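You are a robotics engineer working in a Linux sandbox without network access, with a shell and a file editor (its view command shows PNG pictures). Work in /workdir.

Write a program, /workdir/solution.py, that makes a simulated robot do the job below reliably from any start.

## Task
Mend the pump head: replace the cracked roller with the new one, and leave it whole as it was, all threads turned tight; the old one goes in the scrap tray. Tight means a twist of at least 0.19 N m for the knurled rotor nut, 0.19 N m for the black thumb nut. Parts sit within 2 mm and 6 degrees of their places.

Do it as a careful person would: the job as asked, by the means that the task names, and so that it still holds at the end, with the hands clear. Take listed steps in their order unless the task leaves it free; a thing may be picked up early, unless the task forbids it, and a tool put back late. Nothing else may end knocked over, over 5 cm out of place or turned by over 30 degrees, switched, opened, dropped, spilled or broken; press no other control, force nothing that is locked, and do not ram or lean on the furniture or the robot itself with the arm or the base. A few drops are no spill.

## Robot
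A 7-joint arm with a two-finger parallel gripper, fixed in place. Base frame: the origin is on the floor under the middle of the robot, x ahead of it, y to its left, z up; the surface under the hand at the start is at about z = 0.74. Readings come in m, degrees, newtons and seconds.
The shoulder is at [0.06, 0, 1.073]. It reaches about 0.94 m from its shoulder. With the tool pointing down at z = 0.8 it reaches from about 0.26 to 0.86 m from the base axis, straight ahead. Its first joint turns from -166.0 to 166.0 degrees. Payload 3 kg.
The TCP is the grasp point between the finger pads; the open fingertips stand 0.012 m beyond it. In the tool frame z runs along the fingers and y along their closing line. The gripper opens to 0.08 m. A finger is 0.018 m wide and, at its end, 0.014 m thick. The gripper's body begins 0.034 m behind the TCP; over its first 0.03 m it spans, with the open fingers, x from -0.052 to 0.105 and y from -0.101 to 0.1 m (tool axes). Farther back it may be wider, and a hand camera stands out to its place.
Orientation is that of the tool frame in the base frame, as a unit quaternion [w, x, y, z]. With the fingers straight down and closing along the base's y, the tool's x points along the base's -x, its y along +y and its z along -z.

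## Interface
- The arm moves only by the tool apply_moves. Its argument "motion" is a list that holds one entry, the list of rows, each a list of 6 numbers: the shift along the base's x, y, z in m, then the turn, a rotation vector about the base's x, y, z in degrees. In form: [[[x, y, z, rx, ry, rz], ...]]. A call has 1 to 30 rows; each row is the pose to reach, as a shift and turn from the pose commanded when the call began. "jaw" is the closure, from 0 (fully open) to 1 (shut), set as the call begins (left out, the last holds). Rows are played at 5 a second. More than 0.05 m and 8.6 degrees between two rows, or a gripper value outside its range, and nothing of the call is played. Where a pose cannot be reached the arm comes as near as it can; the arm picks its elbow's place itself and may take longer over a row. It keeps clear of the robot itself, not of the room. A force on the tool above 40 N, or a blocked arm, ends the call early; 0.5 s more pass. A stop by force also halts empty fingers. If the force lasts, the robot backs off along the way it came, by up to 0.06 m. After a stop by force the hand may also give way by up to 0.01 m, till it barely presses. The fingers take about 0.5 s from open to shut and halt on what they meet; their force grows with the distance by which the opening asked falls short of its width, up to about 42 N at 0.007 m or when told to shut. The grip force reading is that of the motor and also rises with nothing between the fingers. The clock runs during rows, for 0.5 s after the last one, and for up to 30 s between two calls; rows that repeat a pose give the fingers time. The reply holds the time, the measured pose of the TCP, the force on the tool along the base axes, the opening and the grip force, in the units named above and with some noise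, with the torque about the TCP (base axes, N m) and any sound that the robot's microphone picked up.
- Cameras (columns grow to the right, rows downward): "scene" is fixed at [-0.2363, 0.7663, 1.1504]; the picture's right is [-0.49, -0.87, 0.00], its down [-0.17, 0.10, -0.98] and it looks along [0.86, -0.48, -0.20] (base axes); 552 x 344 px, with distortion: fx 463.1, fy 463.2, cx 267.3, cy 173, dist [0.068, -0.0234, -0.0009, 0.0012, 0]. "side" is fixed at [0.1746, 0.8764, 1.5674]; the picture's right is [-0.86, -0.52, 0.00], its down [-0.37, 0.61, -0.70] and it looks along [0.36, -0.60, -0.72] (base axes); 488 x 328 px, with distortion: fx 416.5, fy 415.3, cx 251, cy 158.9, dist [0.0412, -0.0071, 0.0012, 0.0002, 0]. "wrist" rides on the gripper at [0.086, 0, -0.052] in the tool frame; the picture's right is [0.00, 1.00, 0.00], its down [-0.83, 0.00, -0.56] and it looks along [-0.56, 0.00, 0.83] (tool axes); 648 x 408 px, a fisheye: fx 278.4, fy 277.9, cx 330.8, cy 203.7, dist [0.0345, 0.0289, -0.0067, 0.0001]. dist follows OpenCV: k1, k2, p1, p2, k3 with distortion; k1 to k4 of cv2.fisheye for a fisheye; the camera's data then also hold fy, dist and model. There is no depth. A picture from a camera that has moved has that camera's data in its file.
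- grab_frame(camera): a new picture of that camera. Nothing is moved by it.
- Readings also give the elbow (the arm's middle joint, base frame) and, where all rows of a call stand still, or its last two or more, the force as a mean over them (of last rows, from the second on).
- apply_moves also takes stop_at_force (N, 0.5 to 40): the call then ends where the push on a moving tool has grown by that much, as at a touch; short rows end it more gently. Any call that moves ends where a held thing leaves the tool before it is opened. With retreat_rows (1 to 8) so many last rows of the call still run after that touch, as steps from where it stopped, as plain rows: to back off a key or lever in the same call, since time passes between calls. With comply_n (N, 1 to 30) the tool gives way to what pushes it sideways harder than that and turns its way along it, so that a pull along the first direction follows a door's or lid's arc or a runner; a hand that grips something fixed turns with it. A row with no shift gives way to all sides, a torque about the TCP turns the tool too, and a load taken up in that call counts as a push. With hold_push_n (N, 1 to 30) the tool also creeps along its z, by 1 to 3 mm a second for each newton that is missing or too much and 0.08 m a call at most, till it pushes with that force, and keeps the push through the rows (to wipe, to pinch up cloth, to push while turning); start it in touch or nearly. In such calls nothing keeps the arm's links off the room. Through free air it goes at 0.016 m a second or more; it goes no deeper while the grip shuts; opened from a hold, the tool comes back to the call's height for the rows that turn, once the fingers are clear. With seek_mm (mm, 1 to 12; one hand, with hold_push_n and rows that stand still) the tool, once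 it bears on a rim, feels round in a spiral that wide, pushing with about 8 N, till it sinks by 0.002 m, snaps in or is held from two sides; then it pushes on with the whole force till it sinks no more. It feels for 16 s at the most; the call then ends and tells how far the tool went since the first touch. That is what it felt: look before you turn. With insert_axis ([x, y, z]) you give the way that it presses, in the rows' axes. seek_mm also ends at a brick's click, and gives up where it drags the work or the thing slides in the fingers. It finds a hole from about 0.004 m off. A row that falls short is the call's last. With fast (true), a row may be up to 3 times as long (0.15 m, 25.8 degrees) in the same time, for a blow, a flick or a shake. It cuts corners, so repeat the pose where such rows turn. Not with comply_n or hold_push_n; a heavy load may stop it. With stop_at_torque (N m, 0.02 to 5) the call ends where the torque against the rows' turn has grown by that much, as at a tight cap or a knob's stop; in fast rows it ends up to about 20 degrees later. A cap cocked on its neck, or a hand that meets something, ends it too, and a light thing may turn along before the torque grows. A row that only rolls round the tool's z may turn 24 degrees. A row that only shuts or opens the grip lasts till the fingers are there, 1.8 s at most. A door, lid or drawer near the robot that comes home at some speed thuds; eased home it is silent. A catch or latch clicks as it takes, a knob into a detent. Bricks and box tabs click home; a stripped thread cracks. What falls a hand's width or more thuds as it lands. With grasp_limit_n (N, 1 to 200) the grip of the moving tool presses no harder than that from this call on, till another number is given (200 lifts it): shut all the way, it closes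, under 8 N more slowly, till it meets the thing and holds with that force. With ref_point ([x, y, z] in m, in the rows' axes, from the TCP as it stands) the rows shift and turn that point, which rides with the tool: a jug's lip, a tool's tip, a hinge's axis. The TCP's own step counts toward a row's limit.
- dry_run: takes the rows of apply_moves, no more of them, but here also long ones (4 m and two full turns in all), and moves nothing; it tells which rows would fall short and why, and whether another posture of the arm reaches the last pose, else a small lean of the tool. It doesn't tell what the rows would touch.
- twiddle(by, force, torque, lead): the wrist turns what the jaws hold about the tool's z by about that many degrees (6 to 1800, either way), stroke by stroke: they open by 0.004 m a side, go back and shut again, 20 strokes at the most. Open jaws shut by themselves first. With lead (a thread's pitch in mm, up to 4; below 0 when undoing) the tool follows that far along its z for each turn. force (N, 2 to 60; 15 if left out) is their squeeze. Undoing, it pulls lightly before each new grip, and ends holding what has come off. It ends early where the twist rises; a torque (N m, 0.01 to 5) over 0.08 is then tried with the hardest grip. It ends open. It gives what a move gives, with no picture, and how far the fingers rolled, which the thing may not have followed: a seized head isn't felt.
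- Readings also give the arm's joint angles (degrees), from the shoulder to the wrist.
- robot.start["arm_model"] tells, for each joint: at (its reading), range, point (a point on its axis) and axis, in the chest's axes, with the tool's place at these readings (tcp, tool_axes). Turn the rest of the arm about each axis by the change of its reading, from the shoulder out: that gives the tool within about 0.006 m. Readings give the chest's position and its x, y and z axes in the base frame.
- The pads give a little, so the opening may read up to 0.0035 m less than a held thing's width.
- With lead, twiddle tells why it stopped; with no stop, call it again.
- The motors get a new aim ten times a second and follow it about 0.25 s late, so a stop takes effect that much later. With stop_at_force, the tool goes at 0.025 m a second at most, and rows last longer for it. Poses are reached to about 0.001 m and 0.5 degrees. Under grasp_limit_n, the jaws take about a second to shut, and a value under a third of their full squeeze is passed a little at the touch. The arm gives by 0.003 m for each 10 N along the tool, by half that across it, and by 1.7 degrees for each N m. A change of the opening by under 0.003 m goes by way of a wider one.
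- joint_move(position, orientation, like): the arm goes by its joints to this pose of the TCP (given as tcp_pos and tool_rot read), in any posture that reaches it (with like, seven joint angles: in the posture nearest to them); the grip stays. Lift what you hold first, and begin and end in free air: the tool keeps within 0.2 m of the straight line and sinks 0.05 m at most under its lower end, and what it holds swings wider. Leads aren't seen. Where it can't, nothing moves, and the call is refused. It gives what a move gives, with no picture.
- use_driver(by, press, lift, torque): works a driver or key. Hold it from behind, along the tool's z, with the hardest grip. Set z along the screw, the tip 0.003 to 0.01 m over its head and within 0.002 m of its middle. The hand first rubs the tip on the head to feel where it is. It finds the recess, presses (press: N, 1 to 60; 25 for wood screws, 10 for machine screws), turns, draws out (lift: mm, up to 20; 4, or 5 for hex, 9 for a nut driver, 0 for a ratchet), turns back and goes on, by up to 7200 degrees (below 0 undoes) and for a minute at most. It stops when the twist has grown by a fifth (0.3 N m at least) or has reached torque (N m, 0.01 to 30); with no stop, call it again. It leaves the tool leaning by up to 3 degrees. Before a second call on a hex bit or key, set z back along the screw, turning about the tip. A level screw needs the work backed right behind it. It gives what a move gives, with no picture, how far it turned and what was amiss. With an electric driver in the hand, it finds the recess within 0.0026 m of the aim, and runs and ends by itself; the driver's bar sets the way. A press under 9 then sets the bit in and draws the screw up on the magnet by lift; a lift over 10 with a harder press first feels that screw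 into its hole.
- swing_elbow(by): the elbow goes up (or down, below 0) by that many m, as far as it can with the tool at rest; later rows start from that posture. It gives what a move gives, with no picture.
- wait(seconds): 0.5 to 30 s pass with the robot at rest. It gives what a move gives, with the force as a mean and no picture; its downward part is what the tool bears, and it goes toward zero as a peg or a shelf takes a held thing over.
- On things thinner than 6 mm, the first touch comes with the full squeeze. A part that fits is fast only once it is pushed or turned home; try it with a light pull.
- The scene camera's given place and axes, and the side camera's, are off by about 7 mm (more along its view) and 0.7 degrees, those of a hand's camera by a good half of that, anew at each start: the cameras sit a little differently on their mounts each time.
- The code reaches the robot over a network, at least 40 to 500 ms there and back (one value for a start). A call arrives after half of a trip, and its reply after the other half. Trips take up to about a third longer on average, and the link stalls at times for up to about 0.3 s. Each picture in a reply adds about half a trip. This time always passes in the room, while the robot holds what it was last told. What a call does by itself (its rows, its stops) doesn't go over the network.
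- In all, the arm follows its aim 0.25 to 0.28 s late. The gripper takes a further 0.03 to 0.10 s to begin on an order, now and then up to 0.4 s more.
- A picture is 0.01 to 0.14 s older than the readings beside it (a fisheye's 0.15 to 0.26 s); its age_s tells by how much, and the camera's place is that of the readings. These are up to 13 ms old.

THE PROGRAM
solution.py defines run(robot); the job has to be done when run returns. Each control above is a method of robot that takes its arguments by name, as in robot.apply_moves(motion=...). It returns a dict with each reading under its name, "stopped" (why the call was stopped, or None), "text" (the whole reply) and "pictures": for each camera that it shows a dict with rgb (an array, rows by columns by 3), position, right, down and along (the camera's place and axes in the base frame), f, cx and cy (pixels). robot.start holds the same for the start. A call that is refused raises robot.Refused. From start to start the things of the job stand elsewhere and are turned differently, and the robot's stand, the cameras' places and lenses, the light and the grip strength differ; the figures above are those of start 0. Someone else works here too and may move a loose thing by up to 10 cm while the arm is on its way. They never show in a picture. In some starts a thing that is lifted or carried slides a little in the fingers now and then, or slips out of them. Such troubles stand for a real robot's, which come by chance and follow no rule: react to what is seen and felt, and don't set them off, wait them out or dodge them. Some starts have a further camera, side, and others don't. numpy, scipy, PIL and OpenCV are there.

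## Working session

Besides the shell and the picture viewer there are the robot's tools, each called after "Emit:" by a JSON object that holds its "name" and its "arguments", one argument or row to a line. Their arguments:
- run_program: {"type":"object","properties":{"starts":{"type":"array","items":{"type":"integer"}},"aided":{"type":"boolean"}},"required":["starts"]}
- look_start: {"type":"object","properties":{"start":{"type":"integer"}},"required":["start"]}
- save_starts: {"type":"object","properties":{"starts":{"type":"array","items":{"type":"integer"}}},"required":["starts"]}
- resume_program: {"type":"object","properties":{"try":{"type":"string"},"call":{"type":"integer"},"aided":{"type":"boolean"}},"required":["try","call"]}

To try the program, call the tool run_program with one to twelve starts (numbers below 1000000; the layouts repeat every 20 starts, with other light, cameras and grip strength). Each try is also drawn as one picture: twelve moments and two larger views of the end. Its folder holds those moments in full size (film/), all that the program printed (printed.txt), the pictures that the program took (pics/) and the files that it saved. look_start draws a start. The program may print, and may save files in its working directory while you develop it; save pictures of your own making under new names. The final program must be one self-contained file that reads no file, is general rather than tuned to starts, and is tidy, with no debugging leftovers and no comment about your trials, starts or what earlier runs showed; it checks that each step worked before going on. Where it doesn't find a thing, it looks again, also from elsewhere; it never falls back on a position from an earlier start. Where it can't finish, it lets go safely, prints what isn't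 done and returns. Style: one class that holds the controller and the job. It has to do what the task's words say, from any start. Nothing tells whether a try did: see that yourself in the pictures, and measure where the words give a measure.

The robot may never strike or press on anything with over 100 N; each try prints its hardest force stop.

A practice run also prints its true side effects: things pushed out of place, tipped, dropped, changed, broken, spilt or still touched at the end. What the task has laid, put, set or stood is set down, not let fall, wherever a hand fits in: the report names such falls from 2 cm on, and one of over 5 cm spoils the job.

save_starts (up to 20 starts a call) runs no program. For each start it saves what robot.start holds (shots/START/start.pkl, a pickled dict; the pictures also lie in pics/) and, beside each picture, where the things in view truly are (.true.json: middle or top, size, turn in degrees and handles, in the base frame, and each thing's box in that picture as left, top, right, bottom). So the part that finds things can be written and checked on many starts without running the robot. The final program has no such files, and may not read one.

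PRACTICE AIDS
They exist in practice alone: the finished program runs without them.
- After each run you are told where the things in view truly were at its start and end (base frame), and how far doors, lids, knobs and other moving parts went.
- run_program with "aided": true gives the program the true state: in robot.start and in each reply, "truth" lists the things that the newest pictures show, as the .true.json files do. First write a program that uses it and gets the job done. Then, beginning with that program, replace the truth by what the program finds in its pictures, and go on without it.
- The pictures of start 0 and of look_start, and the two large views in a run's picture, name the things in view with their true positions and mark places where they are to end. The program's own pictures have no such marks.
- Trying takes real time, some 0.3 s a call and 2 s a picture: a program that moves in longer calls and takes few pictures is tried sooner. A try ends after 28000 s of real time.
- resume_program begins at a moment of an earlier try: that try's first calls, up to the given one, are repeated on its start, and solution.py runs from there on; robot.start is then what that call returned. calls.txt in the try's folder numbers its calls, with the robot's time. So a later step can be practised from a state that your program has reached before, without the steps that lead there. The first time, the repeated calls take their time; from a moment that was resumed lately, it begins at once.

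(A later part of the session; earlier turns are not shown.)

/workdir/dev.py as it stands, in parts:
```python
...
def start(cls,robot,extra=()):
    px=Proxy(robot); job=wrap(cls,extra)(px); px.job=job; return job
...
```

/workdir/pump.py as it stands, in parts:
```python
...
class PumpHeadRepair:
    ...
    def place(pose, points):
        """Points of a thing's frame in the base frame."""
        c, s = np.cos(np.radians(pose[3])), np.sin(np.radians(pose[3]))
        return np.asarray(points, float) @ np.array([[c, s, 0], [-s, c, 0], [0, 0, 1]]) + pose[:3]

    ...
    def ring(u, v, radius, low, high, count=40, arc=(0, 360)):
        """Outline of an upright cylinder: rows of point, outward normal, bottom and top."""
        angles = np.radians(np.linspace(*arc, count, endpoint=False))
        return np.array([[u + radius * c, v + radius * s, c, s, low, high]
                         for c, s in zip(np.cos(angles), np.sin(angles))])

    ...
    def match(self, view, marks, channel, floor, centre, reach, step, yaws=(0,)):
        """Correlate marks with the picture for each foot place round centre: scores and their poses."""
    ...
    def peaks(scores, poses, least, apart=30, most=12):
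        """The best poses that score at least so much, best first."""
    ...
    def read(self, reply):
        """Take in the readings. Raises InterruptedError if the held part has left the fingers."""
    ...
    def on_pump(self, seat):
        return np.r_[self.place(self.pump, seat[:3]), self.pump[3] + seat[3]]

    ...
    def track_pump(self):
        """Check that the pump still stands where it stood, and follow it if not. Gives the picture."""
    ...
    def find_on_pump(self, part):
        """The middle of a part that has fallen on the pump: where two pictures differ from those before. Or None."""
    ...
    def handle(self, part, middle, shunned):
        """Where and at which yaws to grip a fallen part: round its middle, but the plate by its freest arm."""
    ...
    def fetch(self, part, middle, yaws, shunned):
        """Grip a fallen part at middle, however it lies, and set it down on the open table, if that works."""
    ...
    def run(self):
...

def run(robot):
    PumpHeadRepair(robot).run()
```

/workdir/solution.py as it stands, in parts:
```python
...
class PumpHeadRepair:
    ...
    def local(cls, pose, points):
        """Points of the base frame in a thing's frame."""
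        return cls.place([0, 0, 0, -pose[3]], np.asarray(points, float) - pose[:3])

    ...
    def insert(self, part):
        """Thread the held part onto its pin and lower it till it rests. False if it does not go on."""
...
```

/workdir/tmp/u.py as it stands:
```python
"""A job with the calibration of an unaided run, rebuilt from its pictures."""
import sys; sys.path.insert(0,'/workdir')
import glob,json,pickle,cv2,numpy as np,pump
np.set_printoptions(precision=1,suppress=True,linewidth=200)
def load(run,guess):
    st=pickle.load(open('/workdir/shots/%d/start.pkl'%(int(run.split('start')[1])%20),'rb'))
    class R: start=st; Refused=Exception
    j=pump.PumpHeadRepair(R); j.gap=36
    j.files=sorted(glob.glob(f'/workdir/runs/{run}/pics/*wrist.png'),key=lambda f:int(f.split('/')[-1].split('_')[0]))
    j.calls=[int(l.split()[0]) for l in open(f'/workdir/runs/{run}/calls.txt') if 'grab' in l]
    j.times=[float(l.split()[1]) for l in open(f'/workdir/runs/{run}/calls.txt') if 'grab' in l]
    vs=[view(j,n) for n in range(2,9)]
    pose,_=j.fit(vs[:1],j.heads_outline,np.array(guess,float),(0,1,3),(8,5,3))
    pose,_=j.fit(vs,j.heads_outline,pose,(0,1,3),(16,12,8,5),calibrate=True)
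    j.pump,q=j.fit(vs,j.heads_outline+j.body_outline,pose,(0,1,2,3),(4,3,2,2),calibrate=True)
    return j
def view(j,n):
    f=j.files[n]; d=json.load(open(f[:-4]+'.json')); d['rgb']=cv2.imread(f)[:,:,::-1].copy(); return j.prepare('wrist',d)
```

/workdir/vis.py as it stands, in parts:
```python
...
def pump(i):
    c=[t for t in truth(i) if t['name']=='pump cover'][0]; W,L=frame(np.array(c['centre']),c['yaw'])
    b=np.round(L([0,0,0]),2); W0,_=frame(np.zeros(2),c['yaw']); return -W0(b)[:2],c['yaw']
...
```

Emit:
{"name": "run_program", "arguments": {
  "starts": [212,179,180,181,182,183,184,185],
  "aided": true
}}

```text
start 212: the program ran to its end; ended at 1670 s after 908 calls; force stops 0; side effects: none; picture: runs/041_start212/film.png
truly, at the start (base frame, m): roller middle [0.598, 0.358, 0.831], turned -45.0 degrees; roller middle [0.555, 0.346, 0.831], turned -45.0 degrees; roller middle [0.464, 0.278, 0.753], turned 40.0 degrees; rotor plate middle [0.584, 0.343, 0.853], turned -45.0 degrees; pump cover middle [0.58, 0.339, 0.899], turned -45.0 degrees; nylon spacer middle [0.531, 0.388, 0.897], turned -45.0 degrees; nylon spacer middle [0.629, 0.291, 0.897], turned -45.0 degrees; knurled rotor nut middle [0.58, 0.339, 0.868], turned -45.0 degrees; black thumb nut middle [0.531, 0.388, 0.907], turned -45.0 degrees; black thumb nut middle [0.629, 0.291, 0.907], turned -45.0 degrees; cracked roller middle [0.587, 0.314, 0.831], turned -45.0 degrees; scrap top [0.683, 0.166, 0.744], turned -154.0 degrees
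truly, at the end (base frame, m): roller middle [0.598, 0.356, 0.831], turned -45.0 degrees; roller middle [0.555, 0.345, 0.831], turned -45.0 degrees; roller middle [0.586, 0.313, 0.831], turned 115.0 degrees; rotor plate middle [0.584, 0.342, 0.853], turned -45.0 degrees; pump cover middle [0.581, 0.338, 0.899], turned -45.0 degrees; nylon spacer middle [0.531, 0.387, 0.897], turned -44.0 degrees; nylon spacer middle [0.629, 0.289, 0.897], turned -46.0 degrees; knurled rotor nut middle [0.58, 0.339, 0.868], turned 174.0 degrees; black thumb nut middle [0.531, 0.388, 0.907], turned -11.0 degrees; black thumb nut middle [0.628, 0.29, 0.907], turned -171.0 degrees; cracked roller middle [0.682, 0.165, 0.757], turned -90.0 degrees; scrap top [0.683, 0.166, 0.744], turned -154.0 degrees; roller pump middle [0.58, 0.339, 0.826], turned -45.0 degrees; spares dish middle [0.424, 0.467, 0.746], turned -39.0 degrees; pump leaflet middle [0.813, 0.537, 0.873], turned -48.0 degrees; scrap tray middle [0.683, 0.166, 0.751], turned -154.0 degrees
the rotor nut slipped out of the fingers
the thumb nut slipped out of the fingers
the thumb nut slipped out of the fingers
The pump head is mended.

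start 179: the program ran to its end; ended at 1533 s after 880 calls; force stops 0; side effects: none; picture: runs/041_start179/film.png
truly, at the start (base frame, m): roller middle [0.726, -0.02, 0.831], turned -90.0 degrees; roller middle [0.687, 0.003, 0.831], turned -90.0 degrees; roller middle [0.861, 0.166, 0.753], turned 71.0 degrees; rotor plate middle [0.705, -0.02, 0.853], turned -90.0 degrees; pump cover middle [0.7, -0.02, 0.899], turned -90.0 degrees; knurled rotor nut middle [0.7, -0.02, 0.868], turned -90.0 degrees; black thumb nut middle [0.7, 0.049, 0.907], turned -90.0 degrees; black thumb nut middle [0.7, -0.089, 0.907], turned -90.0 degrees; cracked roller middle [0.687, -0.043, 0.831], turned -90.0 degrees; scrap top [0.622, -0.194, 0.744], turned 6.0 degrees
truly, at the end (base frame, m): roller middle [0.725, -0.019, 0.831], turned -90.0 degrees; roller middle [0.686, 0.003, 0.831], turned -90.0 degrees; roller middle [0.686, -0.042, 0.831], turned 146.0 degrees; rotor plate middle [0.704, -0.019, 0.853], turned -90.0 degrees; pump cover middle [0.699, -0.019, 0.899], turned -90.0 degrees; nylon spacer middle [0.698, -0.088, 0.897], turned -66.0 degrees; knurled rotor nut middle [0.699, -0.02, 0.868], turned 128.0 degrees; black thumb nut middle [0.699, 0.049, 0.907], turned -138.0 degrees; black thumb nut middle [0.699, -0.089, 0.907], turned -126.0 degrees; cracked roller middle [0.622, -0.195, 0.757], turned -120.0 degrees; scrap top [0.622, -0.194, 0.744], turned 6.0 degrees; roller pump middle [0.699, -0.02, 0.826], turned -90.0 degrees; spares dish middle [0.68, 0.18, 0.746], turned -84.0 degrees; pump leaflet middle [0.971, -0.1, 0.873], turned -103.0 degrees; scrap tray middle [0.622, -0.194, 0.751], turned 6.0 degrees
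The pump head is mended.

start 180: the program ran to its end; ended at 1652 s after 867 calls; force stops 0; side effects: none; picture: runs/041_start180/film.png
truly, at the start (base frame, m): roller middle [0.634, 0.464, 0.831], turned -45.0 degrees; roller middle [0.59, 0.452, 0.831], turned -45.0 degrees; roller middle [0.463, 0.345, 0.753], turned 147.0 degrees; rotor plate middle [0.619, 0.449, 0.853], turned -45.0 degrees; pump cover middle [0.615, 0.445, 0.899], turned -45.0 degrees; nylon spacer middle [0.566, 0.494, 0.897], turned -45.0 degrees; nylon spacer middle [0.664, 0.397, 0.897], turned -45.0 degrees; knurled rotor nut middle [0.615, 0.445, 0.868], turned -45.0 degrees; black thumb nut middle [0.566, 0.494, 0.907], turned -45.0 degrees; black thumb nut middle [0.664, 0.397, 0.907], turned -45.0 degrees; cracked roller middle [0.622, 0.42, 0.831], turned -45.0 degrees; scrap top [0.702, 0.193, 0.744], turned -57.0 degrees
truly, at the end (base frame, m): roller middle [0.632, 0.462, 0.831], turned -44.0 degrees; roller middle [0.589, 0.45, 0.831], turned -44.0 degrees; roller middle [0.621, 0.419, 0.831], turned -123.0 degrees; rotor plate middle [0.618, 0.447, 0.853], turned -45.0 degrees; pump cover middle [0.614, 0.443, 0.899], turned -45.0 degrees; nylon spacer middle [0.565, 0.492, 0.897], turned -43.0 degrees; nylon spacer middle [0.664, 0.395, 0.897], turned -45.0 degrees; knurled rotor nut middle [0.614, 0.444, 0.868], turned 178.0 degrees; black thumb nut middle [0.565, 0.492, 0.907], turned -172.0 degrees; black thumb nut middle [0.663, 0.395, 0.907], turned -175.0 degrees; cracked roller middle [0.703, 0.195, 0.757], turned -136.0 degrees; scrap top [0.702, 0.193, 0.744], turned -57.0 degrees; roller pump middle [0.614, 0.444, 0.826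], turned -44.0 degrees; pump leaflet middle [0.729, 0.608, 0.873], turned -44.0 degrees; spares dish middle [0.46, 0.573, 0.746], turned -39.0 degrees
The pump head is mended.

start 181: the program ran to its end; ended at 1659 s after 862 calls; force stops 0; side effects: none; picture: runs/041_start181/film.png
truly, at the start (base frame, m): roller middle [0.563, 0.393, 0.831], turned -45.0 degrees; roller middle [0.519, 0.381, 0.831], turned -45.0 degrees; roller middle [0.252, 0.548, 0.753], turned -64.0 degrees; rotor plate middle [0.548, 0.378, 0.853], turned -45.0 degrees; pump cover middle [0.544, 0.375, 0.899], turned -45.0 degrees; nylon spacer middle [0.496, 0.424, 0.897], turned -45.0 degrees; knurled rotor nut middle [0.544, 0.375, 0.868], turned -45.0 degrees; black thumb nut middle [0.496, 0.424, 0.907], turned -45.0 degrees; black thumb nut middle [0.593, 0.326, 0.907], turned -45.0 degrees; cracked roller middle [0.551, 0.35, 0.831], turned -45.0 degrees; scrap top [0.662, 0.183, 0.744], turned -43.0 degrees
truly, at the end (base frame, m): roller middle [0.562, 0.394, 0.831], turned -45.0 degrees; roller middle [0.519, 0.382, 0.831], turned -44.0 degrees; roller middle [0.551, 0.351, 0.831], turned 27.0 degrees; rotor plate middle [0.548, 0.379, 0.853], turned -44.0 degrees; pump cover middle [0.544, 0.376, 0.899], turned -45.0 degrees; nylon spacer middle [0.593, 0.327, 0.897], turned -53.0 degrees; knurled rotor nut middle [0.544, 0.375, 0.868], turned -158.0 degrees; black thumb nut middle [0.495, 0.423, 0.907], turned -59.0 degrees; black thumb nut middle [0.593, 0.327, 0.907], turned -75.0 degrees; cracked roller middle [0.662, 0.182, 0.757], turned -135.0 degrees; scrap top [0.662, 0.183, 0.744], turned -43.0 degrees; roller pump middle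 [0.544, 0.375, 0.826], turned -44.0 degrees; pump leaflet middle [0.67, 0.598, 0.873], turned -34.0 degrees; spares dish middle [0.389, 0.502, 0.746], turned -39.0 degrees; scrap tray middle [0.662, 0.183, 0.751], turned -43.0 degrees
the rotor nut slipped out of the fingers
The pump head is mended.

start 182: the program ran to its end; ended at 1492 s after 851 calls; force stops 0; side effects: none; picture: runs/041_start182/film.png
truly, at the start (base frame, m): roller middle [0.598, 0.358, 0.831], turned -45.0 degrees; roller middle [0.555, 0.346, 0.831], turned -45.0 degrees; roller middle [0.638, 0.494, 0.753], turned -26.0 degrees; rotor plate middle [0.584, 0.343, 0.853], turned -45.0 degrees; pump cover middle [0.58, 0.339, 0.899], turned -45.0 degrees; nylon spacer middle [0.531, 0.388, 0.897], turned -45.0 degrees; nylon spacer middle [0.629, 0.291, 0.897], turned -45.0 degrees; knurled rotor nut middle [0.58, 0.339, 0.868], turned -45.0 degrees; black thumb nut middle [0.531, 0.388, 0.907], turned -45.0 degrees; black thumb nut middle [0.629, 0.291, 0.907], turned -45.0 degrees; cracked roller middle [0.587, 0.314, 0.831], turned -45.0 degrees; scrap top [0.76, 0.203, 0.744], turned -30.0 degrees; spares dish middle [0.424, 0.467, 0.746], turned -39.0 degrees; roller pump middle [0.58, 0.339, 0.826], turned -45.0 degrees
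truly, at the end (base frame, m): roller middle [0.597, 0.357, 0.831], turned -45.0 degrees; roller middle [0.554, 0.346, 0.831], turned -45.0 degrees; roller middle [0.586, 0.314, 0.831], turned 93.0 degrees; rotor plate middle [0.583, 0.343, 0.853], turned -45.0 degrees; pump cover middle [0.58, 0.338, 0.899], turned -45.0 degrees; nylon spacer middle [0.531, 0.387, 0.897], turned -43.0 degrees; nylon spacer middle [0.628, 0.29, 0.897], turned -47.0 degrees; knurled rotor nut middle [0.579, 0.339, 0.868], turned 163.0 degrees; black thumb nut middle [0.53, 0.387, 0.907], turned -65.0 degrees; black thumb nut middle [0.628, 0.29, 0.907], turned -79.0 degrees; cracked roller middle [0.762, 0.2, 0.757], turned -135.0 degrees; scrap top [0.76, 0.203, 0.744], turned -30.0 degrees; roller pump middle [0.579, 0.339, 0.826], turned -45.0 degrees; spares dish middle [0.424, 0.467, 0.746], turned -39.0 degrees; pump leaflet middle [0.7, 0.643, 0.873], turned -44.0 degrees; scrap tray middle [0.76, 0.203, 0.751], turned -30.0 degrees
The pump head is mended.

start 183: the program ran to its end; ended at 1410 s after 852 calls; force stops 0; side effects: none; picture: runs/041_start183/film.png
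truly, at the start (base frame, m): roller middle [0.563, 0.464, 0.831], turned -45.0 degrees; roller middle [0.519, 0.452, 0.831], turned -45.0 degrees; roller middle [0.555, 0.259, 0.753], turned 39.0 degrees; rotor plate middle [0.548, 0.449, 0.853], turned -45.0 degrees; pump cover middle [0.544, 0.445, 0.899], turned -45.0 degrees; nylon spacer middle [0.496, 0.494, 0.897], turned -45.0 degrees; nylon spacer middle [0.593, 0.397, 0.897], turned -45.0 degrees; knurled rotor nut middle [0.544, 0.445, 0.868], turned -45.0 degrees; black thumb nut middle [0.496, 0.494, 0.907], turned -45.0 degrees; black thumb nut middle [0.593, 0.397, 0.907], turned -45.0 degrees; cracked roller middle [0.551, 0.42, 0.831], turned -45.0 degrees; scrap top [0.687, 0.285, 0.744], turned -41.0 degrees; spares dish middle [0.389, 0.573, 0.746], turned -39.0 degrees; roller pump middle [0.544, 0.445, 0.826], turned -45.0 degrees
truly, at the end (base frame, m): roller middle [0.563, 0.463, 0.831], turned -45.0 degrees; roller middle [0.519, 0.451, 0.831], turned -45.0 degrees; roller middle [0.551, 0.42, 0.831], turned 129.0 degrees; rotor plate middle [0.547, 0.449, 0.853], turned -45.0 degrees; pump cover middle [0.545, 0.444, 0.899], turned -45.0 degrees; nylon spacer middle [0.496, 0.493, 0.897], turned -46.0 degrees; nylon spacer middle [0.593, 0.396, 0.897], turned -47.0 degrees; knurled rotor nut middle [0.544, 0.445, 0.868], turned 173.0 degrees; black thumb nut middle [0.495, 0.494, 0.907], turned -82.0 degrees; black thumb nut middle [0.593, 0.396, 0.907], turned -93.0 degrees; cracked roller middle [0.689, 0.284, 0.757], turned -135.0 degrees; scrap top [0.687, 0.285, 0.744], turned -41.0 degrees; roller pump middle [0.544, 0.445, 0.826], turned -45.0 degrees; spares dish middle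 [0.389, 0.573, 0.746], turned -39.0 degrees; pump leaflet middle [0.788, 0.548, 0.873], turned -32.0 degrees; scrap tray middle [0.687, 0.285, 0.751], turned -41.0 degrees
The pump head is mended.

start 184: the program ran to its end; ended at 1360 s after 843 calls; force stops 0; side effects: none; picture: runs/041_start184/film.png
truly, at the start (base frame, m): roller middle [0.626, -0.22, 0.831], turned -90.0 degrees; roller middle [0.587, -0.197, 0.831], turned -90.0 degrees; roller middle [0.4, -0.188, 0.753], turned -105.0 degrees; rotor plate middle [0.605, -0.22, 0.853], turned -90.0 degrees; pump cover middle [0.6, -0.22, 0.899], turned -90.0 degrees; nylon spacer middle [0.6, -0.151, 0.897], turned -90.0 degrees; nylon spacer middle [0.6, -0.289, 0.897], turned -90.0 degrees; knurled rotor nut middle [0.6, -0.22, 0.868], turned -90.0 degrees; black thumb nut middle [0.6, -0.151, 0.907], turned -90.0 degrees; black thumb nut middle [0.6, -0.289, 0.907], turned -90.0 degrees; cracked roller middle [0.587, -0.243, 0.831], turned -90.0 degrees; scrap top [0.524, -0.46, 0.744], turned -70.0 degrees; roller pump middle [0.6, -0.22, 0.826], turned -90.0 degrees; scrap tray middle [0.524, -0.46, 0.751], turned -70.0 degrees
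truly, at the end (base frame, m): roller middle [0.626, -0.219, 0.831], turned -90.0 degrees; roller middle [0.587, -0.197, 0.831], turned -90.0 degrees; roller middle [0.587, -0.242, 0.831], turned -14.0 degrees; rotor plate middle [0.604, -0.22, 0.853], turned -90.0 degrees; pump cover middle [0.6, -0.22, 0.899], turned -90.0 degrees; nylon spacer middle [0.599, -0.15, 0.897], turned -86.0 degrees; nylon spacer middle [0.6, -0.289, 0.897], turned -77.0 degrees; knurled rotor nut middle [0.599, -0.22, 0.868], turned 134.0 degrees; black thumb nut middle [0.599, -0.151, 0.907], turned -83.0 degrees; black thumb nut middle [0.6, -0.289, 0.907], turned 152.0 degrees; cracked roller middle [0.525, -0.46, 0.757], turned -180.0 degrees; scrap top [0.524, -0.46, 0.744], turned -70.0 degrees; roller pump middle [0.599, -0.22, 0.826], turned -90.0 degrees; spares dish middle [0.58, -0.02, 0.746], turned -84.0 degrees; pump leaflet middle [0.887, -0.21, 0.873], turned -100.0 degrees
The pump head is mended.

start 185: the program ran to its end; ended at 1748 s after 828 calls; force stops 0; side effects: none; picture: runs/041_start185/film.png
truly, at the start (base frame, m): roller middle [0.563, 0.464, 0.831], turned -45.0 degrees; roller middle [0.519, 0.452, 0.831], turned -45.0 degrees; roller middle [0.463, 0.616, 0.753], turned 74.0 degrees; rotor plate middle [0.548, 0.449, 0.853], turned -45.0 degrees; pump cover middle [0.544, 0.445, 0.899], turned -45.0 degrees; nylon spacer middle [0.496, 0.494, 0.897], turned -45.0 degrees; nylon spacer middle [0.593, 0.397, 0.897], turned -45.0 degrees; knurled rotor nut middle [0.544, 0.445, 0.868], turned -45.0 degrees; black thumb nut middle [0.496, 0.494, 0.907], turned -45.0 degrees; black thumb nut middle [0.593, 0.397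, 0.907], turned -45.0 degrees; cracked roller middle [0.551, 0.42, 0.831], turned -45.0 degrees; scrap top [0.647, 0.283, 0.744], turned -48.0 degrees
truly, at the end (base frame, m): roller middle [0.56, 0.465, 0.831], turned -44.0 degrees; roller middle [0.518, 0.452, 0.831], turned -44.0 degrees; roller middle [0.55, 0.421, 0.831], turned -121.0 degrees; rotor plate middle [0.546, 0.45, 0.853], turned -44.0 degrees; pump cover middle [0.542, 0.446, 0.899], turned -44.0 degrees; nylon spacer middle [0.493, 0.494, 0.897], turned -44.0 degrees; nylon spacer middle [0.593, 0.398, 0.897], turned -44.0 degrees; knurled rotor nut middle [0.543, 0.446, 0.868], turned 176.0 degrees; black thumb nut middle [0.493, 0.494, 0.907], turned -88.0 degrees; black thumb nut middle [0.592, 0.398, 0.907], turned -179.0 degrees; cracked roller middle [0.647, 0.284, 0.757], turned -14.0 degrees; scrap top [0.647, 0.283, 0.744], turned -48.0 degrees; roller pump middle [0.543, 0.446, 0.826], turned -44.0 degrees; spares dish middle [0.389, 0.573, 0.746], turned -39.0 degrees; pump leaflet middle [0.735, 0.625, 0.873], turned -61.0 degrees; scrap tray middle [0.647, 0.283, 0.751], turned -48.0 degrees
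The pump head is mended.
```

```bash
cd /workdir; cp old/pump_v11.py solution.py; cat > tmp/d212.py <<'P'
import sys; sys.path.insert(0,'/workdir/tmp')
import u,cv2,numpy as np
j=u.load('040_start212',[580,339,740,315])
print(j.pump,j.mount)
for n in range(70,96):
    v=u.view(j,n); print(n,j.calls[n],j.times[n],j.local(j.pump,v['eye']))
P
python3 tmp/d212.py; ls runs/040_start212 runs/040_start212/film; sed -n 1,3p runs/040_start212/calls.txt
```

```text
[579.8 339.6 739.2 314.8] [ 0.4 -0.5  1.1 -0.2 -0.3 -0. ]
70 451 848.9 [ -0.4 -86.6 266.8]
71 458 864.5 [ 256.2 -111.   188.3]
72 461 867.7 [ -0.8 -86.8 266.9]
73 464 871.6 [ 94.2 -87.8 292.7]
74 467 875.0 [-95.3 -86.6 291.4]
75 470 878.6 [ -39.2 -211.8  266.3]
76 475 890.0 [  53.  -312.7  266.3]
77 487 914.5 [ -38.9 -217.8  122.9]
78 492 925.3 [ 121.2 -264.   266.5]
79 502 944.4 [ 121.3 -263.2  135.1]
80 510 962.6 [ -0.1 -87.5 267.2]
81 513 965.9 [ -0.5 -87.6 267.4]
82 516 969.7 [ 95.6 -88.3 291.5]
83 519 975.5 [-96.1 -87.1 293.3]
84 527 994.1 [ 127.1 -313.2  267.1]
85 530 997.4 [ -0.7 -87.7 266.4]
86 533 1001.4 [ 94.6 -87.3 291.8]
87 536 1007.1 [-95.4 -87.3 292. ]
88 551 1049.5 [ 127.2 -313.4  268.2]
89 554 1052.4 [ 257.9 -338.8  266.8]
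90 557 1057.3 [ 257.9 -338.8  266.8]
91 560 1061.9 [  -1.4 -327.9  381.8]
92 566 1073.0 [-151.8 -304.6  268.5]
93 569 1078.6 [-205.9 -306.7  267.1]
94 572 1085.0 [ 197.7 -308.7  381. ]
95 575 1089.5 [-90.   -9.6 266.6]
runs/040_start212:
calls.txt
film
film.png
pics
printed.txt
solution.py

runs/040_start212/film:
00_0s.png
01_47s.png
02_97s.png
03_159s.png
04_250s.png
05_390s.png
06_539s.png
07_702s.png
08_866s.png
09_1071s.png
10_1327s.png
11_1560s.png
1 4.2 s apply_moves
2 5.5 s wait
3 5.7 s grab_frame
```

```bash
cd /workdir; cat > tmp/s212.py <<'P'
"""State of 040_start212 just after the new roller slipped."""
import sys; sys.path.insert(0,'/workdir'); sys.path.insert(0,'/workdir/tmp')
import pickle,numpy as np,dev,u
def job(cls,robot):
    st=pickle.load(open('/workdir/shots/12/start.pkl','rb'))
    for k in('arm_model','chest position'): robot.start.setdefault(k,st[k])
    j=dev.start(cls,robot)
    o=u.load('040_start212',[580,339,740,315])
    j.pump,j.mount=o.pump,o.mount
    j.before=[u.view(o,n) for n in (72,73,74)]
    j.first_views=[u.view(o,n) for n in range(10,16)]
    j.tray=np.array([683,166,739.2,26.])
    s,p=o.match(u.view(o,9),o.leaflet_marks,o.LIGHT,0.05,o.place(o.pump,[0,200,0]),300,3,o.pump[3]+np.arange(-35,36,2))
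    j.leaflet=o.peaks(s,p,0.55)[0]
    pins=[j.place([0,0,0,turn],[26,0,0]) for turn in (0,120,240)]
    tr=j.local(j.pump,np.array([[598,358,0],[555,346,0],[587,314,0.]]))
    j.old_roller.seat[:2]=j.new_roller.seat[:2]=tr[2,:2]
    j.plate.seat[3]=np.degrees(np.arctan2(tr[0,1],tr[0,0]))
    rim=j.ring(0,0,11,0,104,16)[:,[0,1,5]]
    j.pump_solid=np.vstack([j.pump_solid,tr[0]*[1,1,0]+rim,tr[1]*[1,1,0]+rim])
    for p in j.parts[:7]:
        p.home=np.r_[j.place(j.pump,[*p.spot,0]),j.pump[3]]; p.pose=p.home.copy()
    j.old_roller.pose=j.tray+[0,0,4,0]
    j.new_roller.pose=j.on_pump(j.new_roller.seat)
    j.new_roller.home=np.r_[j.place(j.pump,[*j.new_roller.spot,0]),j.pump[3]]
    return j
P
cat > mk212.sh <<'P'
#!/bin/bash
cd /workdir
python3 - "$(cat)" <<'PY'
import sys,textwrap
s=open('pump.py').read()
i=s.index('def run(robot):')
open('solution.py','w').write(s[:i]+'def run(robot):\n    import sys,traceback; sys.path.insert(0,"/workdir/tmp"); import s212\n    j=s212.job(PumpHeadRepair,robot)\n    try:\n%s\n    except Exception: traceback.print_exc()\n'%textwrap.indent(sys.argv[1],' '*8))
PY
P
chmod +x mk212.sh; ./mk212.sh <<'P'
part=j.new_roller; shunned=[]
for _ in range(3):
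    middle=j.find_on_pump(part)
    if middle is None: break
    print(j.local(j.pump,middle))
    if j.fetch(part,*j.handle(part,middle,shunned),shunned): break
j.track_pump()
P
python3 - <<'P'
import sys,pickle; sys.path.insert(0,'/workdir/tmp'); sys.path.insert(0,'/workdir')
import os; os.chdir('/workdir/tmp')
import s212,pump
class R: start=pickle.load(open('/workdir/shots/12/start.pkl','rb')); Refused=Exception
j=s212.job(pump.PumpHeadRepair,R); print(j.leaflet,j.local(j.pump,j.leaflet[:3]),j.new_roller.seat,j.plate.seat)
P
```

```text
[745.6 474.7 739.2 313.8] [ 21.2 212.8   0. ] [ 23.3 -12.9  78.    0. ] [  0.    0.  104.5  90.3]
```

Emit:
{"name": "resume_program", "arguments": {
  "try": "040_start212",
  "call": 507,
  "aided": true
}}

```text
start 212: the program ran to its end; ended at 1066 s after 56 calls; force stops 0; side effects: none; picture: runs/042_start212/film.png
truly, at the start (base frame, m): roller middle [0.598, 0.358, 0.831], turned -45.0 degrees; roller middle [0.555, 0.346, 0.831], turned -45.0 degrees; roller middle [0.464, 0.278, 0.753], turned 40.0 degrees; rotor plate middle [0.584, 0.343, 0.853], turned -45.0 degrees; pump cover middle [0.58, 0.339, 0.899], turned -45.0 degrees; nylon spacer middle [0.531, 0.388, 0.897], turned -45.0 degrees; nylon spacer middle [0.629, 0.291, 0.897], turned -45.0 degrees; knurled rotor nut middle [0.58, 0.339, 0.868], turned -45.0 degrees; black thumb nut middle [0.531, 0.388, 0.907], turned -45.0 degrees; black thumb nut middle [0.629, 0.291, 0.907], turned -45.0 degrees; cracked roller middle [0.587, 0.314, 0.831], turned -45.0 degrees; scrap top [0.683, 0.166, 0.744], turned -154.0 degrees
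truly, at the end (base frame, m): roller middle [0.597, 0.357, 0.831], turned -45.0 degrees; roller middle [0.554, 0.346, 0.831], turned -45.0 degrees; roller middle [0.561, 0.293, 0.823], turned 98.0 degrees; rotor plate middle [0.482, 0.193, 0.748], turned 0.0 degrees; pump cover middle [0.297, 0.32, 0.751], turned -45.0 degrees; nylon spacer middle [0.478, 0.093, 0.744], turned -45.0 degrees; nylon spacer middle [0.53, 0.041, 0.744], turned -45.0 degrees; knurled rotor nut middle [0.424, 0.249, 0.746], turned 22.0 degrees; black thumb nut middle [0.38, 0.192, 0.746], turned 150.0 degrees; black thumb nut middle [0.618, 0.013, 0.746], turned -147.0 degrees; cracked roller middle [0.682, 0.166, 0.757], turned -90.0 degrees; scrap top [0.683, 0.166, 0.744], turned -154.0 degrees; roller pump middle [0.579, 0.339, 0.826], turned -45.0 degrees; scrap tray middle [0.683, 0.166, 0.751], turned -154.0 degrees; spares dish middle [0.424, 0.467, 0.746], turned -39.0 degrees; pump leaflet middle [0.813, 0.537, 0.873], turned -48.0 degrees
[ 24. -45.  77.]
[ 25.5 -45.   77. ]
[ 25.5 -43.5  77. ]
```

```bash
cd /workdir; cat runs/042_start212/log.txt | cut -c1-300
```

```text
   0    0.0  > find_on_pump new roller
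   0    0.0   > track_pump
   1  961.8    . apply 13  [ -0.1  -0.1 215.7] j7=-3 F=[-1.   0.4 -0.1] Mz=0.01 w=9.8   
   2  963.2    . wait  {'seconds': 0.6} [ -0.1  -0.1 215.8] j7=-3 F=[ 0.1  0.1 -0. ] Mz=-0.01 w=9.8   [  7  22  29 110 -13  51  -3]
   3  963.2    . picture 1
   3  963.2   < track_pump = view cpu 0.0
   3  963.2   pump [579.1 339.  739.2 314.6]
   4  965.1   . apply 4  [ 95.4  -0.3 239.3] j7=-12 F=[-0.6  0.1  0.9] Mz=0.02 w=9.8   
   5  966.4   . wait  {'seconds': 0.6} [ 95.4  -0.4 239.4] j7=-12 F=[ 0.2 -0.1 -0.1] Mz=0.02 w=9.8   [  2  24  26 103 -12  56 -12]
   6  966.4   . picture 2
   7  968.9   . apply 7  [-95.9  -1.2 240.9] j7=6 F=[-0.1 -0.6 -0.4] Mz=-0.01 w=9.8   
   8  970.2   . wait  {'seconds': 0.6} [-95.5  -1.2 240.9] j7=6 F=[ 0.   0.4 -0.1] Mz=0.0 w=9.8   [ 10  18  34 112 -13  53   6]
   9  970.2   . picture 3
   9  970.2   < recognise = None cpu 0.5
   9  970.2  < find_on_pump new roller = [563.9 290.3 816.2] cpu 1.0
   9  970.2  T find_on_pump new roller  [ 24. -45.  77.] err [ 3.9 -2.7 -6.8] tilt 90
   9  970.2  > handle new roller [563.9 290.3 816.2] ()
   9  970.2  < handle new roller = ([563.9 290.3 816.2], arr) cpu 0.0
   9  970.2  > fetch new roller [563.9 290.3 816.2] arr ()
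   9  970.2   < stance new roller = (584.55, 0) cpu 0.1
   9  970.2   > free_spot new roller
  10  974.6    . apply 11  [ 129.5 -225.7  214.4] j7=-36 F=[0.1 0.6 0.2] Mz=-0.01 w=9.8   
  11  975.9    . wait  {'seconds': 0.6} [ 129.2 -225.4  214.4] j7=-36 F=[-0.1  0.2  0.3] Mz=0.02 w=9.8   [ -9  -6  20 144   3  41 -36]
  12  975.9    . picture 4
  12  975.9   < free_spot new roller = [583.4 -21.7 739.2 314.6] cpu 0.1
  13  978.5   . apply 7 {'jaw': np.float64(0.5)} [ 23.2 -45.  214.6] j7=-8 F=[0.8 0.1 0.1] Mz=-0.03 w=39.9   
  14  985.2   . apply 30 {'stop_at_force': 3} [ 23.4 -45.2 126.1] j7=-3 F=[ 0.1 -0.2  0. ] Mz=0.0 w=39.9   
  15  988.2   . apply 17 {'stop_at_force': 3} [ 24.  -45.1 103.1] j7=-2 F=[-0.2 -0.3  0.3] Mz=0.02 w=39.9 r 11: TOUCH  
  16  989.4   . apply 2  [ 24.2 -45.1 104.1] j7=-2 F=[0.  0.8 0.2] Mz=0.04 w=39.9   
  16  989.4  < fetch new roller = False cpu 0.1
  16  989.4  > find_on_pump new roller
  16  989.4   > track_pump
  17  991.3    . apply 6  [ 24.1 -44.9 214.5] j7=-8 F=[-0.3  1.  -0.3] Mz=0.03 w=39.9   
  18  992.7    . apply 3  [ -0.7  -0.2 214. ] j7=-3 F=[-0.3 -0.7 -0.7] Mz=0.03 w=39.9   
  19  994.0    . wait  {'seconds': 0.6} [ -0.6  -0.4 214.1] j7=-3 F=[ 0.1  0.1 -0.1] Mz=-0.03 w=39.9   [  7  22  28 110 -13  51  -3]
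  20  994.0    . picture 5
  20  994.0   < track_pump = view cpu 0.0
  20  994.0   pump [579.1 339.  739.2 314.6]
  21  995.9   . apply 4  [ 95.7   0.3 239.4] j7=-12 F=[-0.2  1.  -0.6] Mz=-0.01 w=39.9   
  22  997.2   . wait  {'seconds': 0.6} [ 95.3   0.3 239.5] j7=-12 F=[-0.  -0.2  0.2] Mz=0.0 w=39.9   [  2  24  26 103 -12  56 -12]
  23  997.2   . picture 6
  24  999.8   . apply 7  [-95.3  -0.3 239.9] j7=5 F=[0.3 0.2 0.9] Mz=-0.01 w=39.9   
  25 1001.1   . wait  {'seconds': 0.6} [-94.8  -0.4 239.9] j7=5 F=[0.2 0.  0.1] Mz=0.02 w=39.9   [ 13  18  31 112 -12  53   5]
  26 1001.1   . picture 7
  26 1001.1   < recognise = None cpu 0.4
  26 1001.1  < find_on_pump new roller = [565.  289.3 816.2] cpu 1.0
  26 1001.1  T find_on_pump new roller  [ 25.5 -45.   77. ] err [ 5.  -3.7 -6.8] tilt 90
  26 1001.1  > handle new roller [565.  289.3 816.2] ((584.55, 0))
  26 1001.1  < handle new roller = ([565.  289.3 816.2], arr) cpu 0.0
  26 1001.1  > fetch new roller [565.  289.3 816.2] arr ((584.55, 0))
  26 1001.1   < stance new roller = (614.55, -30) cpu 0.0
  26 1001.1   > free_spot new roller
  27 1005.4    . apply 11  [ 129.  -225.4  215.4] j7=-35 F=[-0.4 -0.1  0. ] Mz=-0.02 w=39.9   
  28 1006.7    . wait  {'seconds': 0.6} [ 129.  -225.4  215.4] j7=-35 F=[ 0.1  0.1 -0.1] Mz=-0.03 w=39.9   [ -6  -6  18 144   3  41 -35]
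  29 1006.7    . picture 8
  29 1006.7   < free_spot new roller = [583.4 -21.7 739.2 314.6] cpu 0.1
  30 1009.3   . apply 7 {'jaw': np.float64(0.5)} [ 26.1 -45.8 214.2] j7=-85 F=[ 0.1 -0.3 -0.4] Mz=0.02 w=39.9   
  31 1016.0   . apply 30 {'stop_at_force': 3} [ 25.4 -45.1 125.9] j7=-94 F=[-0.3 -0.8 -0.4] Mz=0.01 w=39.9   
  32 1019.0   . apply 17 {'stop_at_force': 3} [ 25.6 -45.  102.1] j7=-96 F=[ 0.1 -0.1  1.3] Mz=0.0 w=40.1 r 11: TOUCH  
  33 1020.1   . apply 2  [ 25.3 -44.9 103.4] j7=-96 F=[ 0.5 -0.5  0.1] Mz=0.0 w=40.0   
  33 1020.1  < fetch new roller = False cpu 0.1
  33 1020.1  > find_on_pump new roller
  33 1020.1   > track_pump
  34 1022.1    . apply 6  [ 25.2 -44.8 215.3] j7=-84 F=[-0.4  0.4  0.8] Mz=0.02 w=40.0   
  35 1024.2    . apply 7  [  1.1  -0.  215.1] j7=-7 F=[0.  0.8 0.2] Mz=0.0 w=40.0   
  36 1025.5    . wait  {'seconds': 0.6} [  1.3  -0.2 215.2] j7=-7 F=[ 0.1 -0.1  0.1] Mz=0.02 w=40.0   [ 21  20  12 110  -6  50  -7]
  37 1025.5    . picture 9
  37 1025.5   < track_pump = view cpu 0.0
  37 1025.5   pump [579.1 339.  739.2 314.6]
  38 1027.6   . apply 4  [ 95.6  -0.5 240.2] j7=-17 F=[-0.2  1.4  0.2] Mz=0.03 w=40.0   
  39 1028.9   . wait  {'seconds': 0.6} [ 95.3  -0.5 240.2] j7=-17 F=[-0.1  0.2  0.1] Mz=-0.01 w=40.0   [ 16  22  10 103  -5  55 -17]
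  40 1028.9   . picture 10
  41 1031.4   . apply 7  [-94.6  -0.3 241.2] j7=1 F=[-0.2  0.2  0.4] Mz=0.0 w=40.0   
  42 1032.7   . wait  {'seconds': 0.6} [-94.3  -0.3 241.1] j7=1 F=[ 0.1 -0.1  0.1] Mz=0.0 w=40.0   [ 27  16  16 112  -6  52   1]
  43 1032.7   . picture 11
  43 1032.7   < recognise = None cpu 0.5
  43 1032.7  < find_on_pump new roller = [566.  290.3 816.2] cpu 1.0
  43 1032.7  T find_on_pump new roller  [ 25.5 -43.5  77. ] err [ 5.  -2.7 -6.8] tilt 90
  43 1032.7  > handle new roller [566.  290.3 816.2] ((584.55, 0), (614.55, -30))
  43 1032.7  < handle new roller = ([566.  290.3 816.2], arr) cpu 0.0
  43 1032.7  > fetch new roller [566.  290.3 816.2] arr ((584.55, 0), (614.55, -30))
  43 1032.7   < stance new roller = (404.55, 0) cpu 0.0
  43 1032.7   > free_spot new roller
  44 1037.0    . apply 11  [ 130.8 -226.2  216.1] j7=-34 F=[-0.3  0.5 -1.1] Mz=-0.01 w=40.0   
  45 1038.4    . wait  {'seconds': 0.6} [ 130.5 -225.9  216. ] j7=-34 F=[ 0.  -0.3 -0.1] Mz=-0.04 w=40.0   [  8  -5   3 144   0  41 -34]
  46 1038.4    . picture 12
  46 1038.4   < free_spot new roller = [583.4 -21.7 739.2 314.6] cpu 0.1
  47 1043.7   . apply 21 {'jaw': np.float64(0.5)} [ 34.5 -59.6 214.4] j7=-178 F=[-0.5  0.7  0.9] Mz=0.0 w=40.0   
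  48 1045.3   . apply 4 {'jaw': np.float64(0.5)} [ 25.1 -43.9 215.2] j7=-191 F=[-0.3 -0.2 -0.3] Mz=0.02 w=40.0   
  49 1052.0   . apply 30 {'stop_at_force': 3} [ 24.7 -43.3 126. ] j7=-188 F=[-0.1 -0.3  0. ] Mz=-0.01 w=40.0   
  50 1054.9   . apply 17 {'stop_at_force': 3} [ 24.9 -43.6 102.8] j7=-188 F=[-0.8 -0.1  0.6] Mz=-0.02 w=40.0 r 11: TOUCH  
  51 1056.1   . apply 2  [ 25.1 -43.6 104. ] j7=-188 F=[0.  0.2 0.1] Mz=0.0 w=40.0   
  51 1056.1  < fetch new roller = False cpu 0.1
  51 1056.1  > track_pump
  52 1058.0   . apply 6  [ 25.8 -43.6 215.6] j7=-191 F=[-0.2  0.3  0.2] Mz=0.02 w=40.0   
  53 1063.1   . apply 21  [  1.6  -3.5 214.3] j7=-28 F=[-0.1 -0.4 -0.3] Mz=0.04 w=40.0   
  54 1064.6   . apply 4  [ -0.4  -0.1 214.7] j7=-13 F=[0.6 0.5 0. ] Mz=0.03 w=40.0   
  55 1066.0   . wait  {'seconds': 0.6} [ -0.4  -0.1 214.8] j7=-13 F=[-0.  -0.  -0.2] Mz=0.01 w=40.0   [ 37  20  -4 110   2  50 -13]
  56 1066.0   . picture 13
  56 1066.0  < track_pump = view cpu 0.0
  56 1066.0  pump [579.1 339.  739.2 314.6]
```

```bash
cd /workdir; cp old/pump_v11.py solution.py; grep -H "T find_on_pump" runs/0{25,28,29,30,32,33,36,41}*/log.txt | sed 's/runs.//; s/.log.txt//' | cut -c1-150; cat off.py
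```

```text
025_start112: 222  366.0    T find_on_pump spacer  [-54.  -22.5 155. ] err [ 0.2  1.3 -2.4] tilt 0
025_start112: 495  859.9    T find_on_pump new roller  [ 19.5 -61.5  92. ] err [ 12.  -12.4   8.6] tilt 90
025_start112: 511  888.3    T find_on_pump new roller  [-12. -63.  95.] err [-26.7 -43.5   3.6] tilt 0
025_start113: 188  348.8    T find_on_pump thumb nut  [ 61.5 -69.   77. ] err [ 6.   0.4 -1.2] tilt 0
025_start113: 201  372.4    T find_on_pump thumb nut  [ 61.5 -69.   77. ] err [ 6.   0.4 -1.2] tilt 0
025_start113: 215  399.5    T find_on_pump thumb nut  [ 61.5 -69.   77. ] err [ 6.   0.4 -1.2] tilt 0
025_start113: 228  422.1    T find_on_pump thumb nut  [ 60.  -70.5  77. ] err [ 3.8  0.4 -1.2] tilt 0
025_start113: 241  448.8    T find_on_pump thumb nut  [ 60.  -70.5  77. ] err [ 3.8  0.4 -1.2] tilt 0
025_start115: 407  760.5    T find_on_pump cracked roller  [ -9. -39.  77.] err [  0.   -1.6 -11. ] tilt 114
025_start120: 343  617.4    T find_on_pump spacer  [-31.5 -48.  155. ] err [ 0.1  1.3 -2. ] tilt 0
025_start120: 495  907.6    T find_on_pump rotor nut  [ 13.5 -67.5  77. ] err [ 4.2  0.7 -1. ] tilt 0
025_start120: 509  933.8    T find_on_pump rotor nut  [ 13.5 -67.5  77. ] err [ 3.7  0.3 -1. ] tilt 0
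025_start120: 526  965.5    T find_on_pump rotor nut  [ 13.5 -67.5  77. ] err [ 4.4  1.8 -1. ] tilt 0
025_start120: 540  991.9    T find_on_pump rotor nut  [ 13.5 -69.   77. ] err [ 3.3  0.8 -1. ] tilt 0
025_start123: 530  948.6    T find_on_pump new roller  [ 75.  -73.5  86. ] err [ 1.6 -5.5 -0.1] tilt 0
025_start129: 597 1208.2    T find_on_pump new roller  [ 82.5 -57.   83. ] err [ 8.  -7.8 -0.4] tilt 90
029_start146: 671 1313.6    T find_on_pump new roller  [ 21.  -43.5  80. ] err [ 8.7 -7.6 -5.7] tilt 0
029_start146: 688 1347.0    T find_on_pump new roller  [ 21.  -43.5  80. ] err [ 7.7 -7.6 -5.7] tilt 0
029_start146: 705 1381.2    T find_on_pump new roller  [ 19.5 -43.5  77. ] err [ 6.7 -6.5 -8.7] tilt 0
029_start146: 722 1415.2    T find_on_pump new roller  [ 19.5 -43.5  77. ] err [ 6.7 -6.5 -8.7] tilt 0
029_start146: 738 1445.9    T find_on_pump new roller  [ 21.  -43.5  80. ] err [ 7.7 -7.6 -5.7] tilt 0
029_start147: 390  629.4    T find_on_pump rotor plate  [  1.1 -57.7  81.8] err [ 1.3 -5.2  1. ] tilt 0
029_start147: 407  657.5    T find_on_pump rotor plate  [  4.5 -58.5  77. ] err [ 3.1 -8.2 -3.8] tilt 0
029_start147: 424  685.1    T find_on_pump rotor plate  [  3. -57.  77.] err [ 3.1 -6.1 -3.8] tilt 0
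029_start147: 441  714.1    T find_on_pump rotor plate  [  1.  -57.6  81.9] err [ 1.2 -5.1  1.1] tilt 0
029_start147: 458  746.2    T find_on_pump rotor plate  [  0.9 -57.3  81.4] err [ 1.3 -4.8  0.6] tilt 0
029_start151: 580 1034.5    T find_on_pump rotor plate  [  1.5  21.  107. ] err [ 2.4 15.3 -7.1] tilt 0
030_start152: 533  916.1    T find_on_pump new roller  [  3.  -61.5  80. ] err [11.  -8.  -5.5] tilt 0
030_start152: 550  944.4    T find_on_pump new roller  [  3.  -61.5  80. ] err [11.  -8.  -5.5] tilt 0
030_start152: 567  972.6    T find_on_pump new roller  [  4.5 -61.5  83. ] err [12.  -9.  -2.5] tilt 0
030_start152: 586 1006.8    T find_on_pump new roller  [-14.5 -72.8  85.9] err [ 0.6 -0.3  0.4] tilt 0
030_start152: 677 1170.4    T find_on_pump rotor plate  [  1.5 -54.   77. ] err [ 7.3 -0.7 -4.5] tilt 179
030_start152: 694 1198.8    T find_on_pump rotor plate  [  1.5 -54.   77. ] err [ 7.3 -0.7 -4.5] tilt 179
030_start152: 711 1229.2    T find_on_pump rotor plate  [  1.5 -54.   77. ] err [ 7.3 -0.7 -3.5] tilt 180
030_start152: 728 1258.5    T find_on_pump rotor plate  [  1.5 -54.   77. ] err [ 7.3 -0.7 -3.5] tilt 180
030_start152: 745 1287.7    T find_on_pump rotor plate  [  1.5 -54.   77. ] err [ 7.3 -1.7 -4.5] tilt 178
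030_start154: 641 1272.8    T find_on_pump new roller  [12.  16.5 95. ] err [3.3 8.9 5.4] tilt 90
030_start154: 658 1307.0    T find_on_pump new roller  [12.  16.5 95. ] err [3.3 8.9 5.4] tilt 90
030_start154: 674 1336.5    T find_on_pump new roller  [12.  16.5 95. ] err [3.3 8.9 5.4] tilt 90
030_start154: 691 1368.9    T find_on_pump new roller  [12.  16.5 95. ] err [3.3 8.9 5.4] tilt 90
030_start154: 710 1404.1    T find_on_pump new roller  [12. 18. 92.] err [ 4.3 11.   2.4] tilt 90
032_start155: 750 1316.7    T find_on_pump rotor plate  [ -2.1 -57.8  81.9] err [4.3 3.2 1.2] tilt 180
032_start155: 767 1351.0    T find_on_pump rotor plate  [  1.5 -57.   77. ] err [ 7.4  1.2 -3.7] tilt 180
032_start155: 784 1381.0    T find_on_pump rotor plate  [ -2.2 -57.6  81.2] err [4.4 3.3 0.6] tilt 180
032_start155: 801 1411.4    T find_on_pump rotor plate  [ -1.5 -57.   77. ] err [ 9.3  1.3 -5.7] tilt 170
032_start155: 818 1441.5    T find_on_pump rotor plate  [ -1.5 -57.   77. ] err [ 9.3  1.3 -5.7] tilt 171
033_start150: 489  782.6    T find_on_pump rotor plate  [ 16.5 -40.5  77. ] err [  2.2  -6.1 -13.8] tilt 18
033_start150: 508  819.5    T find_on_pump rotor plate  [ 15.  -40.5  77. ] err [  1.1  -6.  -12.8] tilt 18
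033_start150: 525  847.3    T find_on_pump rotor plate  [ 15.  -40.5  77. ] err [  1.1  -6.  -12.8] tilt 18
033_start150: 544  883.7    T find_on_pump rotor plate  [ 13.5 -42.   77. ] err [  0.   -6.  -12.8] tilt 17
033_start150: 561  911.7    T find_on_pump rotor plate  [ 13.5 -42.   77. ] err [  0.   -7.  -12.8] tilt 17
033_start162: 644 1074.6    T find_on_pump rotor plate  [  9. -66.  77.] err [ 0.2 -2.  -3.4] tilt 0
033_start162: 661 1102.9    T find_on_pump rotor plate  [  9. -66.  77.] err [ 0.2 -2.  -3.4] tilt 0
033_start162: 678 1131.4    T find_on_pump rotor plate  [  9. -66.  77.] err [ 0.2 -2.  -3.4] tilt 0
033_start166: 401  704.4    T find_on_pump rotor plate  [ -7.5 -43.5  77. ] err [ 6.9 -0.2 -6.8] tilt 168
033_start166: 418  734.9    T find_on_pump rotor plate  [ -7.5 -43.5  77. ] err [ 5.9 -0.2 -6.8] tilt 168
033_start166: 437  773.5    T find_on_pump rotor plate  [ -6.  -46.5  80. ] err [ 7.8 -3.4 -1.8] tilt 176
033_start166: 454  804.1    T find_on_pump rotor plate  [ -6.  -46.5  77. ] err [ 7.8 -3.4 -4.8] tilt 176
033_start166: 471  834.7    T find_on_pump rotor plate  [ -6.  -46.5  77. ] err [ 7.8 -3.4 -4.8] tilt 176
036_start167: 517  865.3    T find_on_pump rotor plate  [  1.5 -55.5  77. ] err [ 6.6  1.2 -3.4] tilt 180
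036_start167: 534  893.2    T find_on_pump rotor plate  [  1.5 -55.5  77. ] err [ 6.6  1.2 -3.4] tilt 180
036_start167: 551  921.7    T find_on_pump rotor plate  [  1.5 -55.5  77. ] err [ 6.6  1.2 -3.4] tilt 180
036_start167: 571  956.6    T find_on_pump rotor plate  [  0.  -55.5  77. ] err [ 5.6  2.3 -3.4] tilt 180
036_start167: 590  993.3    T find_on_pump rotor plate  [  1.5 -54.   77. ] err [ 7.7  2.3 -3.4] tilt 180
036_start170: 518  908.1    T find_on_pump cracked roller  [ 49.1  -4.  103.2] err [-0.2  0.2 -0.1] tilt 180
036_start171: 695 1204.3    T find_on_pump rotor plate  [ 78.6 -51.   81. ] err [ 2.  -4.3  0.7] tilt 0
036_start171: 712 1233.3    T find_on_pump rotor plate  [ 78.4 -51.1  81.4] err [ 1.8 -4.4  1.1] tilt 0
"""Offline harness: a job object with the calibration of a logged run, and its pictures."""
import re,glob,json,pickle,cv2,importlib,numpy as np,pump
np.set_printoptions(precision=1,suppress=True,linewidth=200)
def num(s): return np.array([float(x) for x in re.findall(r'-?\d+\.?\d*',s)])
def job(run):
    st=pickle.load(open('/workdir/shots/%d/start.pkl'%(int(run.split('start')[1])%20),'rb'))
    class R: start=st; Refused=Exception
    j=pump.PumpHeadRepair(R); j.log=open(f'/workdir/runs/{run}/log.txt').read().split('\n'); j.files=sorted(glob.glob(f'/workdir/runs/{run}/pics/*wrist.png'),key=lambda f:int(f.split('/')[-1].split('_')[0]))
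    v=num([l for l in j.log if ' mount ' in l][0].split('pump')[1]); j.pump=v[:4]; j.mount=v[4:]; return j
def view(j,n,gap=None):
    f=j.files[n]; d=json.load(open(f[:-4]+'.json')); d['rgb']=cv2.imread(f)[:,:,::-1].copy()
    i=[k for k,l in enumerate(j.log) if l.endswith(f'. picture {n}')][0]
    j.gap=gap or float(re.search(r'w=(\S+)',[l for l in j.log[:i] if ' w=' in l][-1])[1]); return j.prepare('wrist',d)
```

```bash
cd /workdir; grep -H -E "< fetch|! fetch" runs/0{29,30,32,33,36,41}*/log.txt | sed 's/runs.//; s/.log.txt//' | cut -c1-120 | awk '{print $1,$(NF-2),$5,$6}' | sort | uniq -c | head -70
```

```text
      1 029_start142: True fetch cracked
      1 029_start144: True fetch new
      1 029_start144: of fetch InterruptedError('the
      2 029_start145: False fetch rotor
      5 029_start146: False fetch new
      1 029_start146: True fetch rotor
     10 029_start147: False fetch rotor
      9 029_start149: False fetch rotor
      1 029_start151: True fetch spacer
      1 029_start151: True fetch thumb
      1 029_start151: be fetch RuntimeError('the
      5 029_start158: False fetch rotor
      1 030_start144: True fetch rotor
      5 030_start145: False fetch new
      1 030_start150: False fetch rotor
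      1 030_start150: True fetch cracked
      3 030_start152: False fetch new
      6 030_start152: False fetch rotor
      1 030_start152: True fetch new
      1 030_start152: True fetch rotor
      5 030_start154: False fetch new
      1 030_start154: True fetch cracked
      1 032_start145: False fetch new
      1 032_start145: True fetch new
      6 032_start155: False fetch rotor
      1 032_start155: True fetch rotor
      1 032_start155:1116 True spacer =
      1 032_start155:1157 True spacer =
      5 033_start150: False fetch rotor
      1 033_start161: True fetch rotor
      1 033_start161: of fetch InterruptedError('the
      2 033_start162: False fetch rotor
      1 033_start162: True fetch rotor
      1 033_start165: True fetch thumb
      5 033_start166: False fetch rotor
      6 036_start167: False fetch rotor
      1 036_start168: True fetch new
      1 036_start168: True fetch thumb
      1 036_start170: True fetch cracked
      1 036_start171: False fetch rotor
      1 036_start171: True fetch new
      1 036_start171: True fetch rotor
      1 036_start172: True fetch cracked
      1 036_start175: True fetch rotor
```

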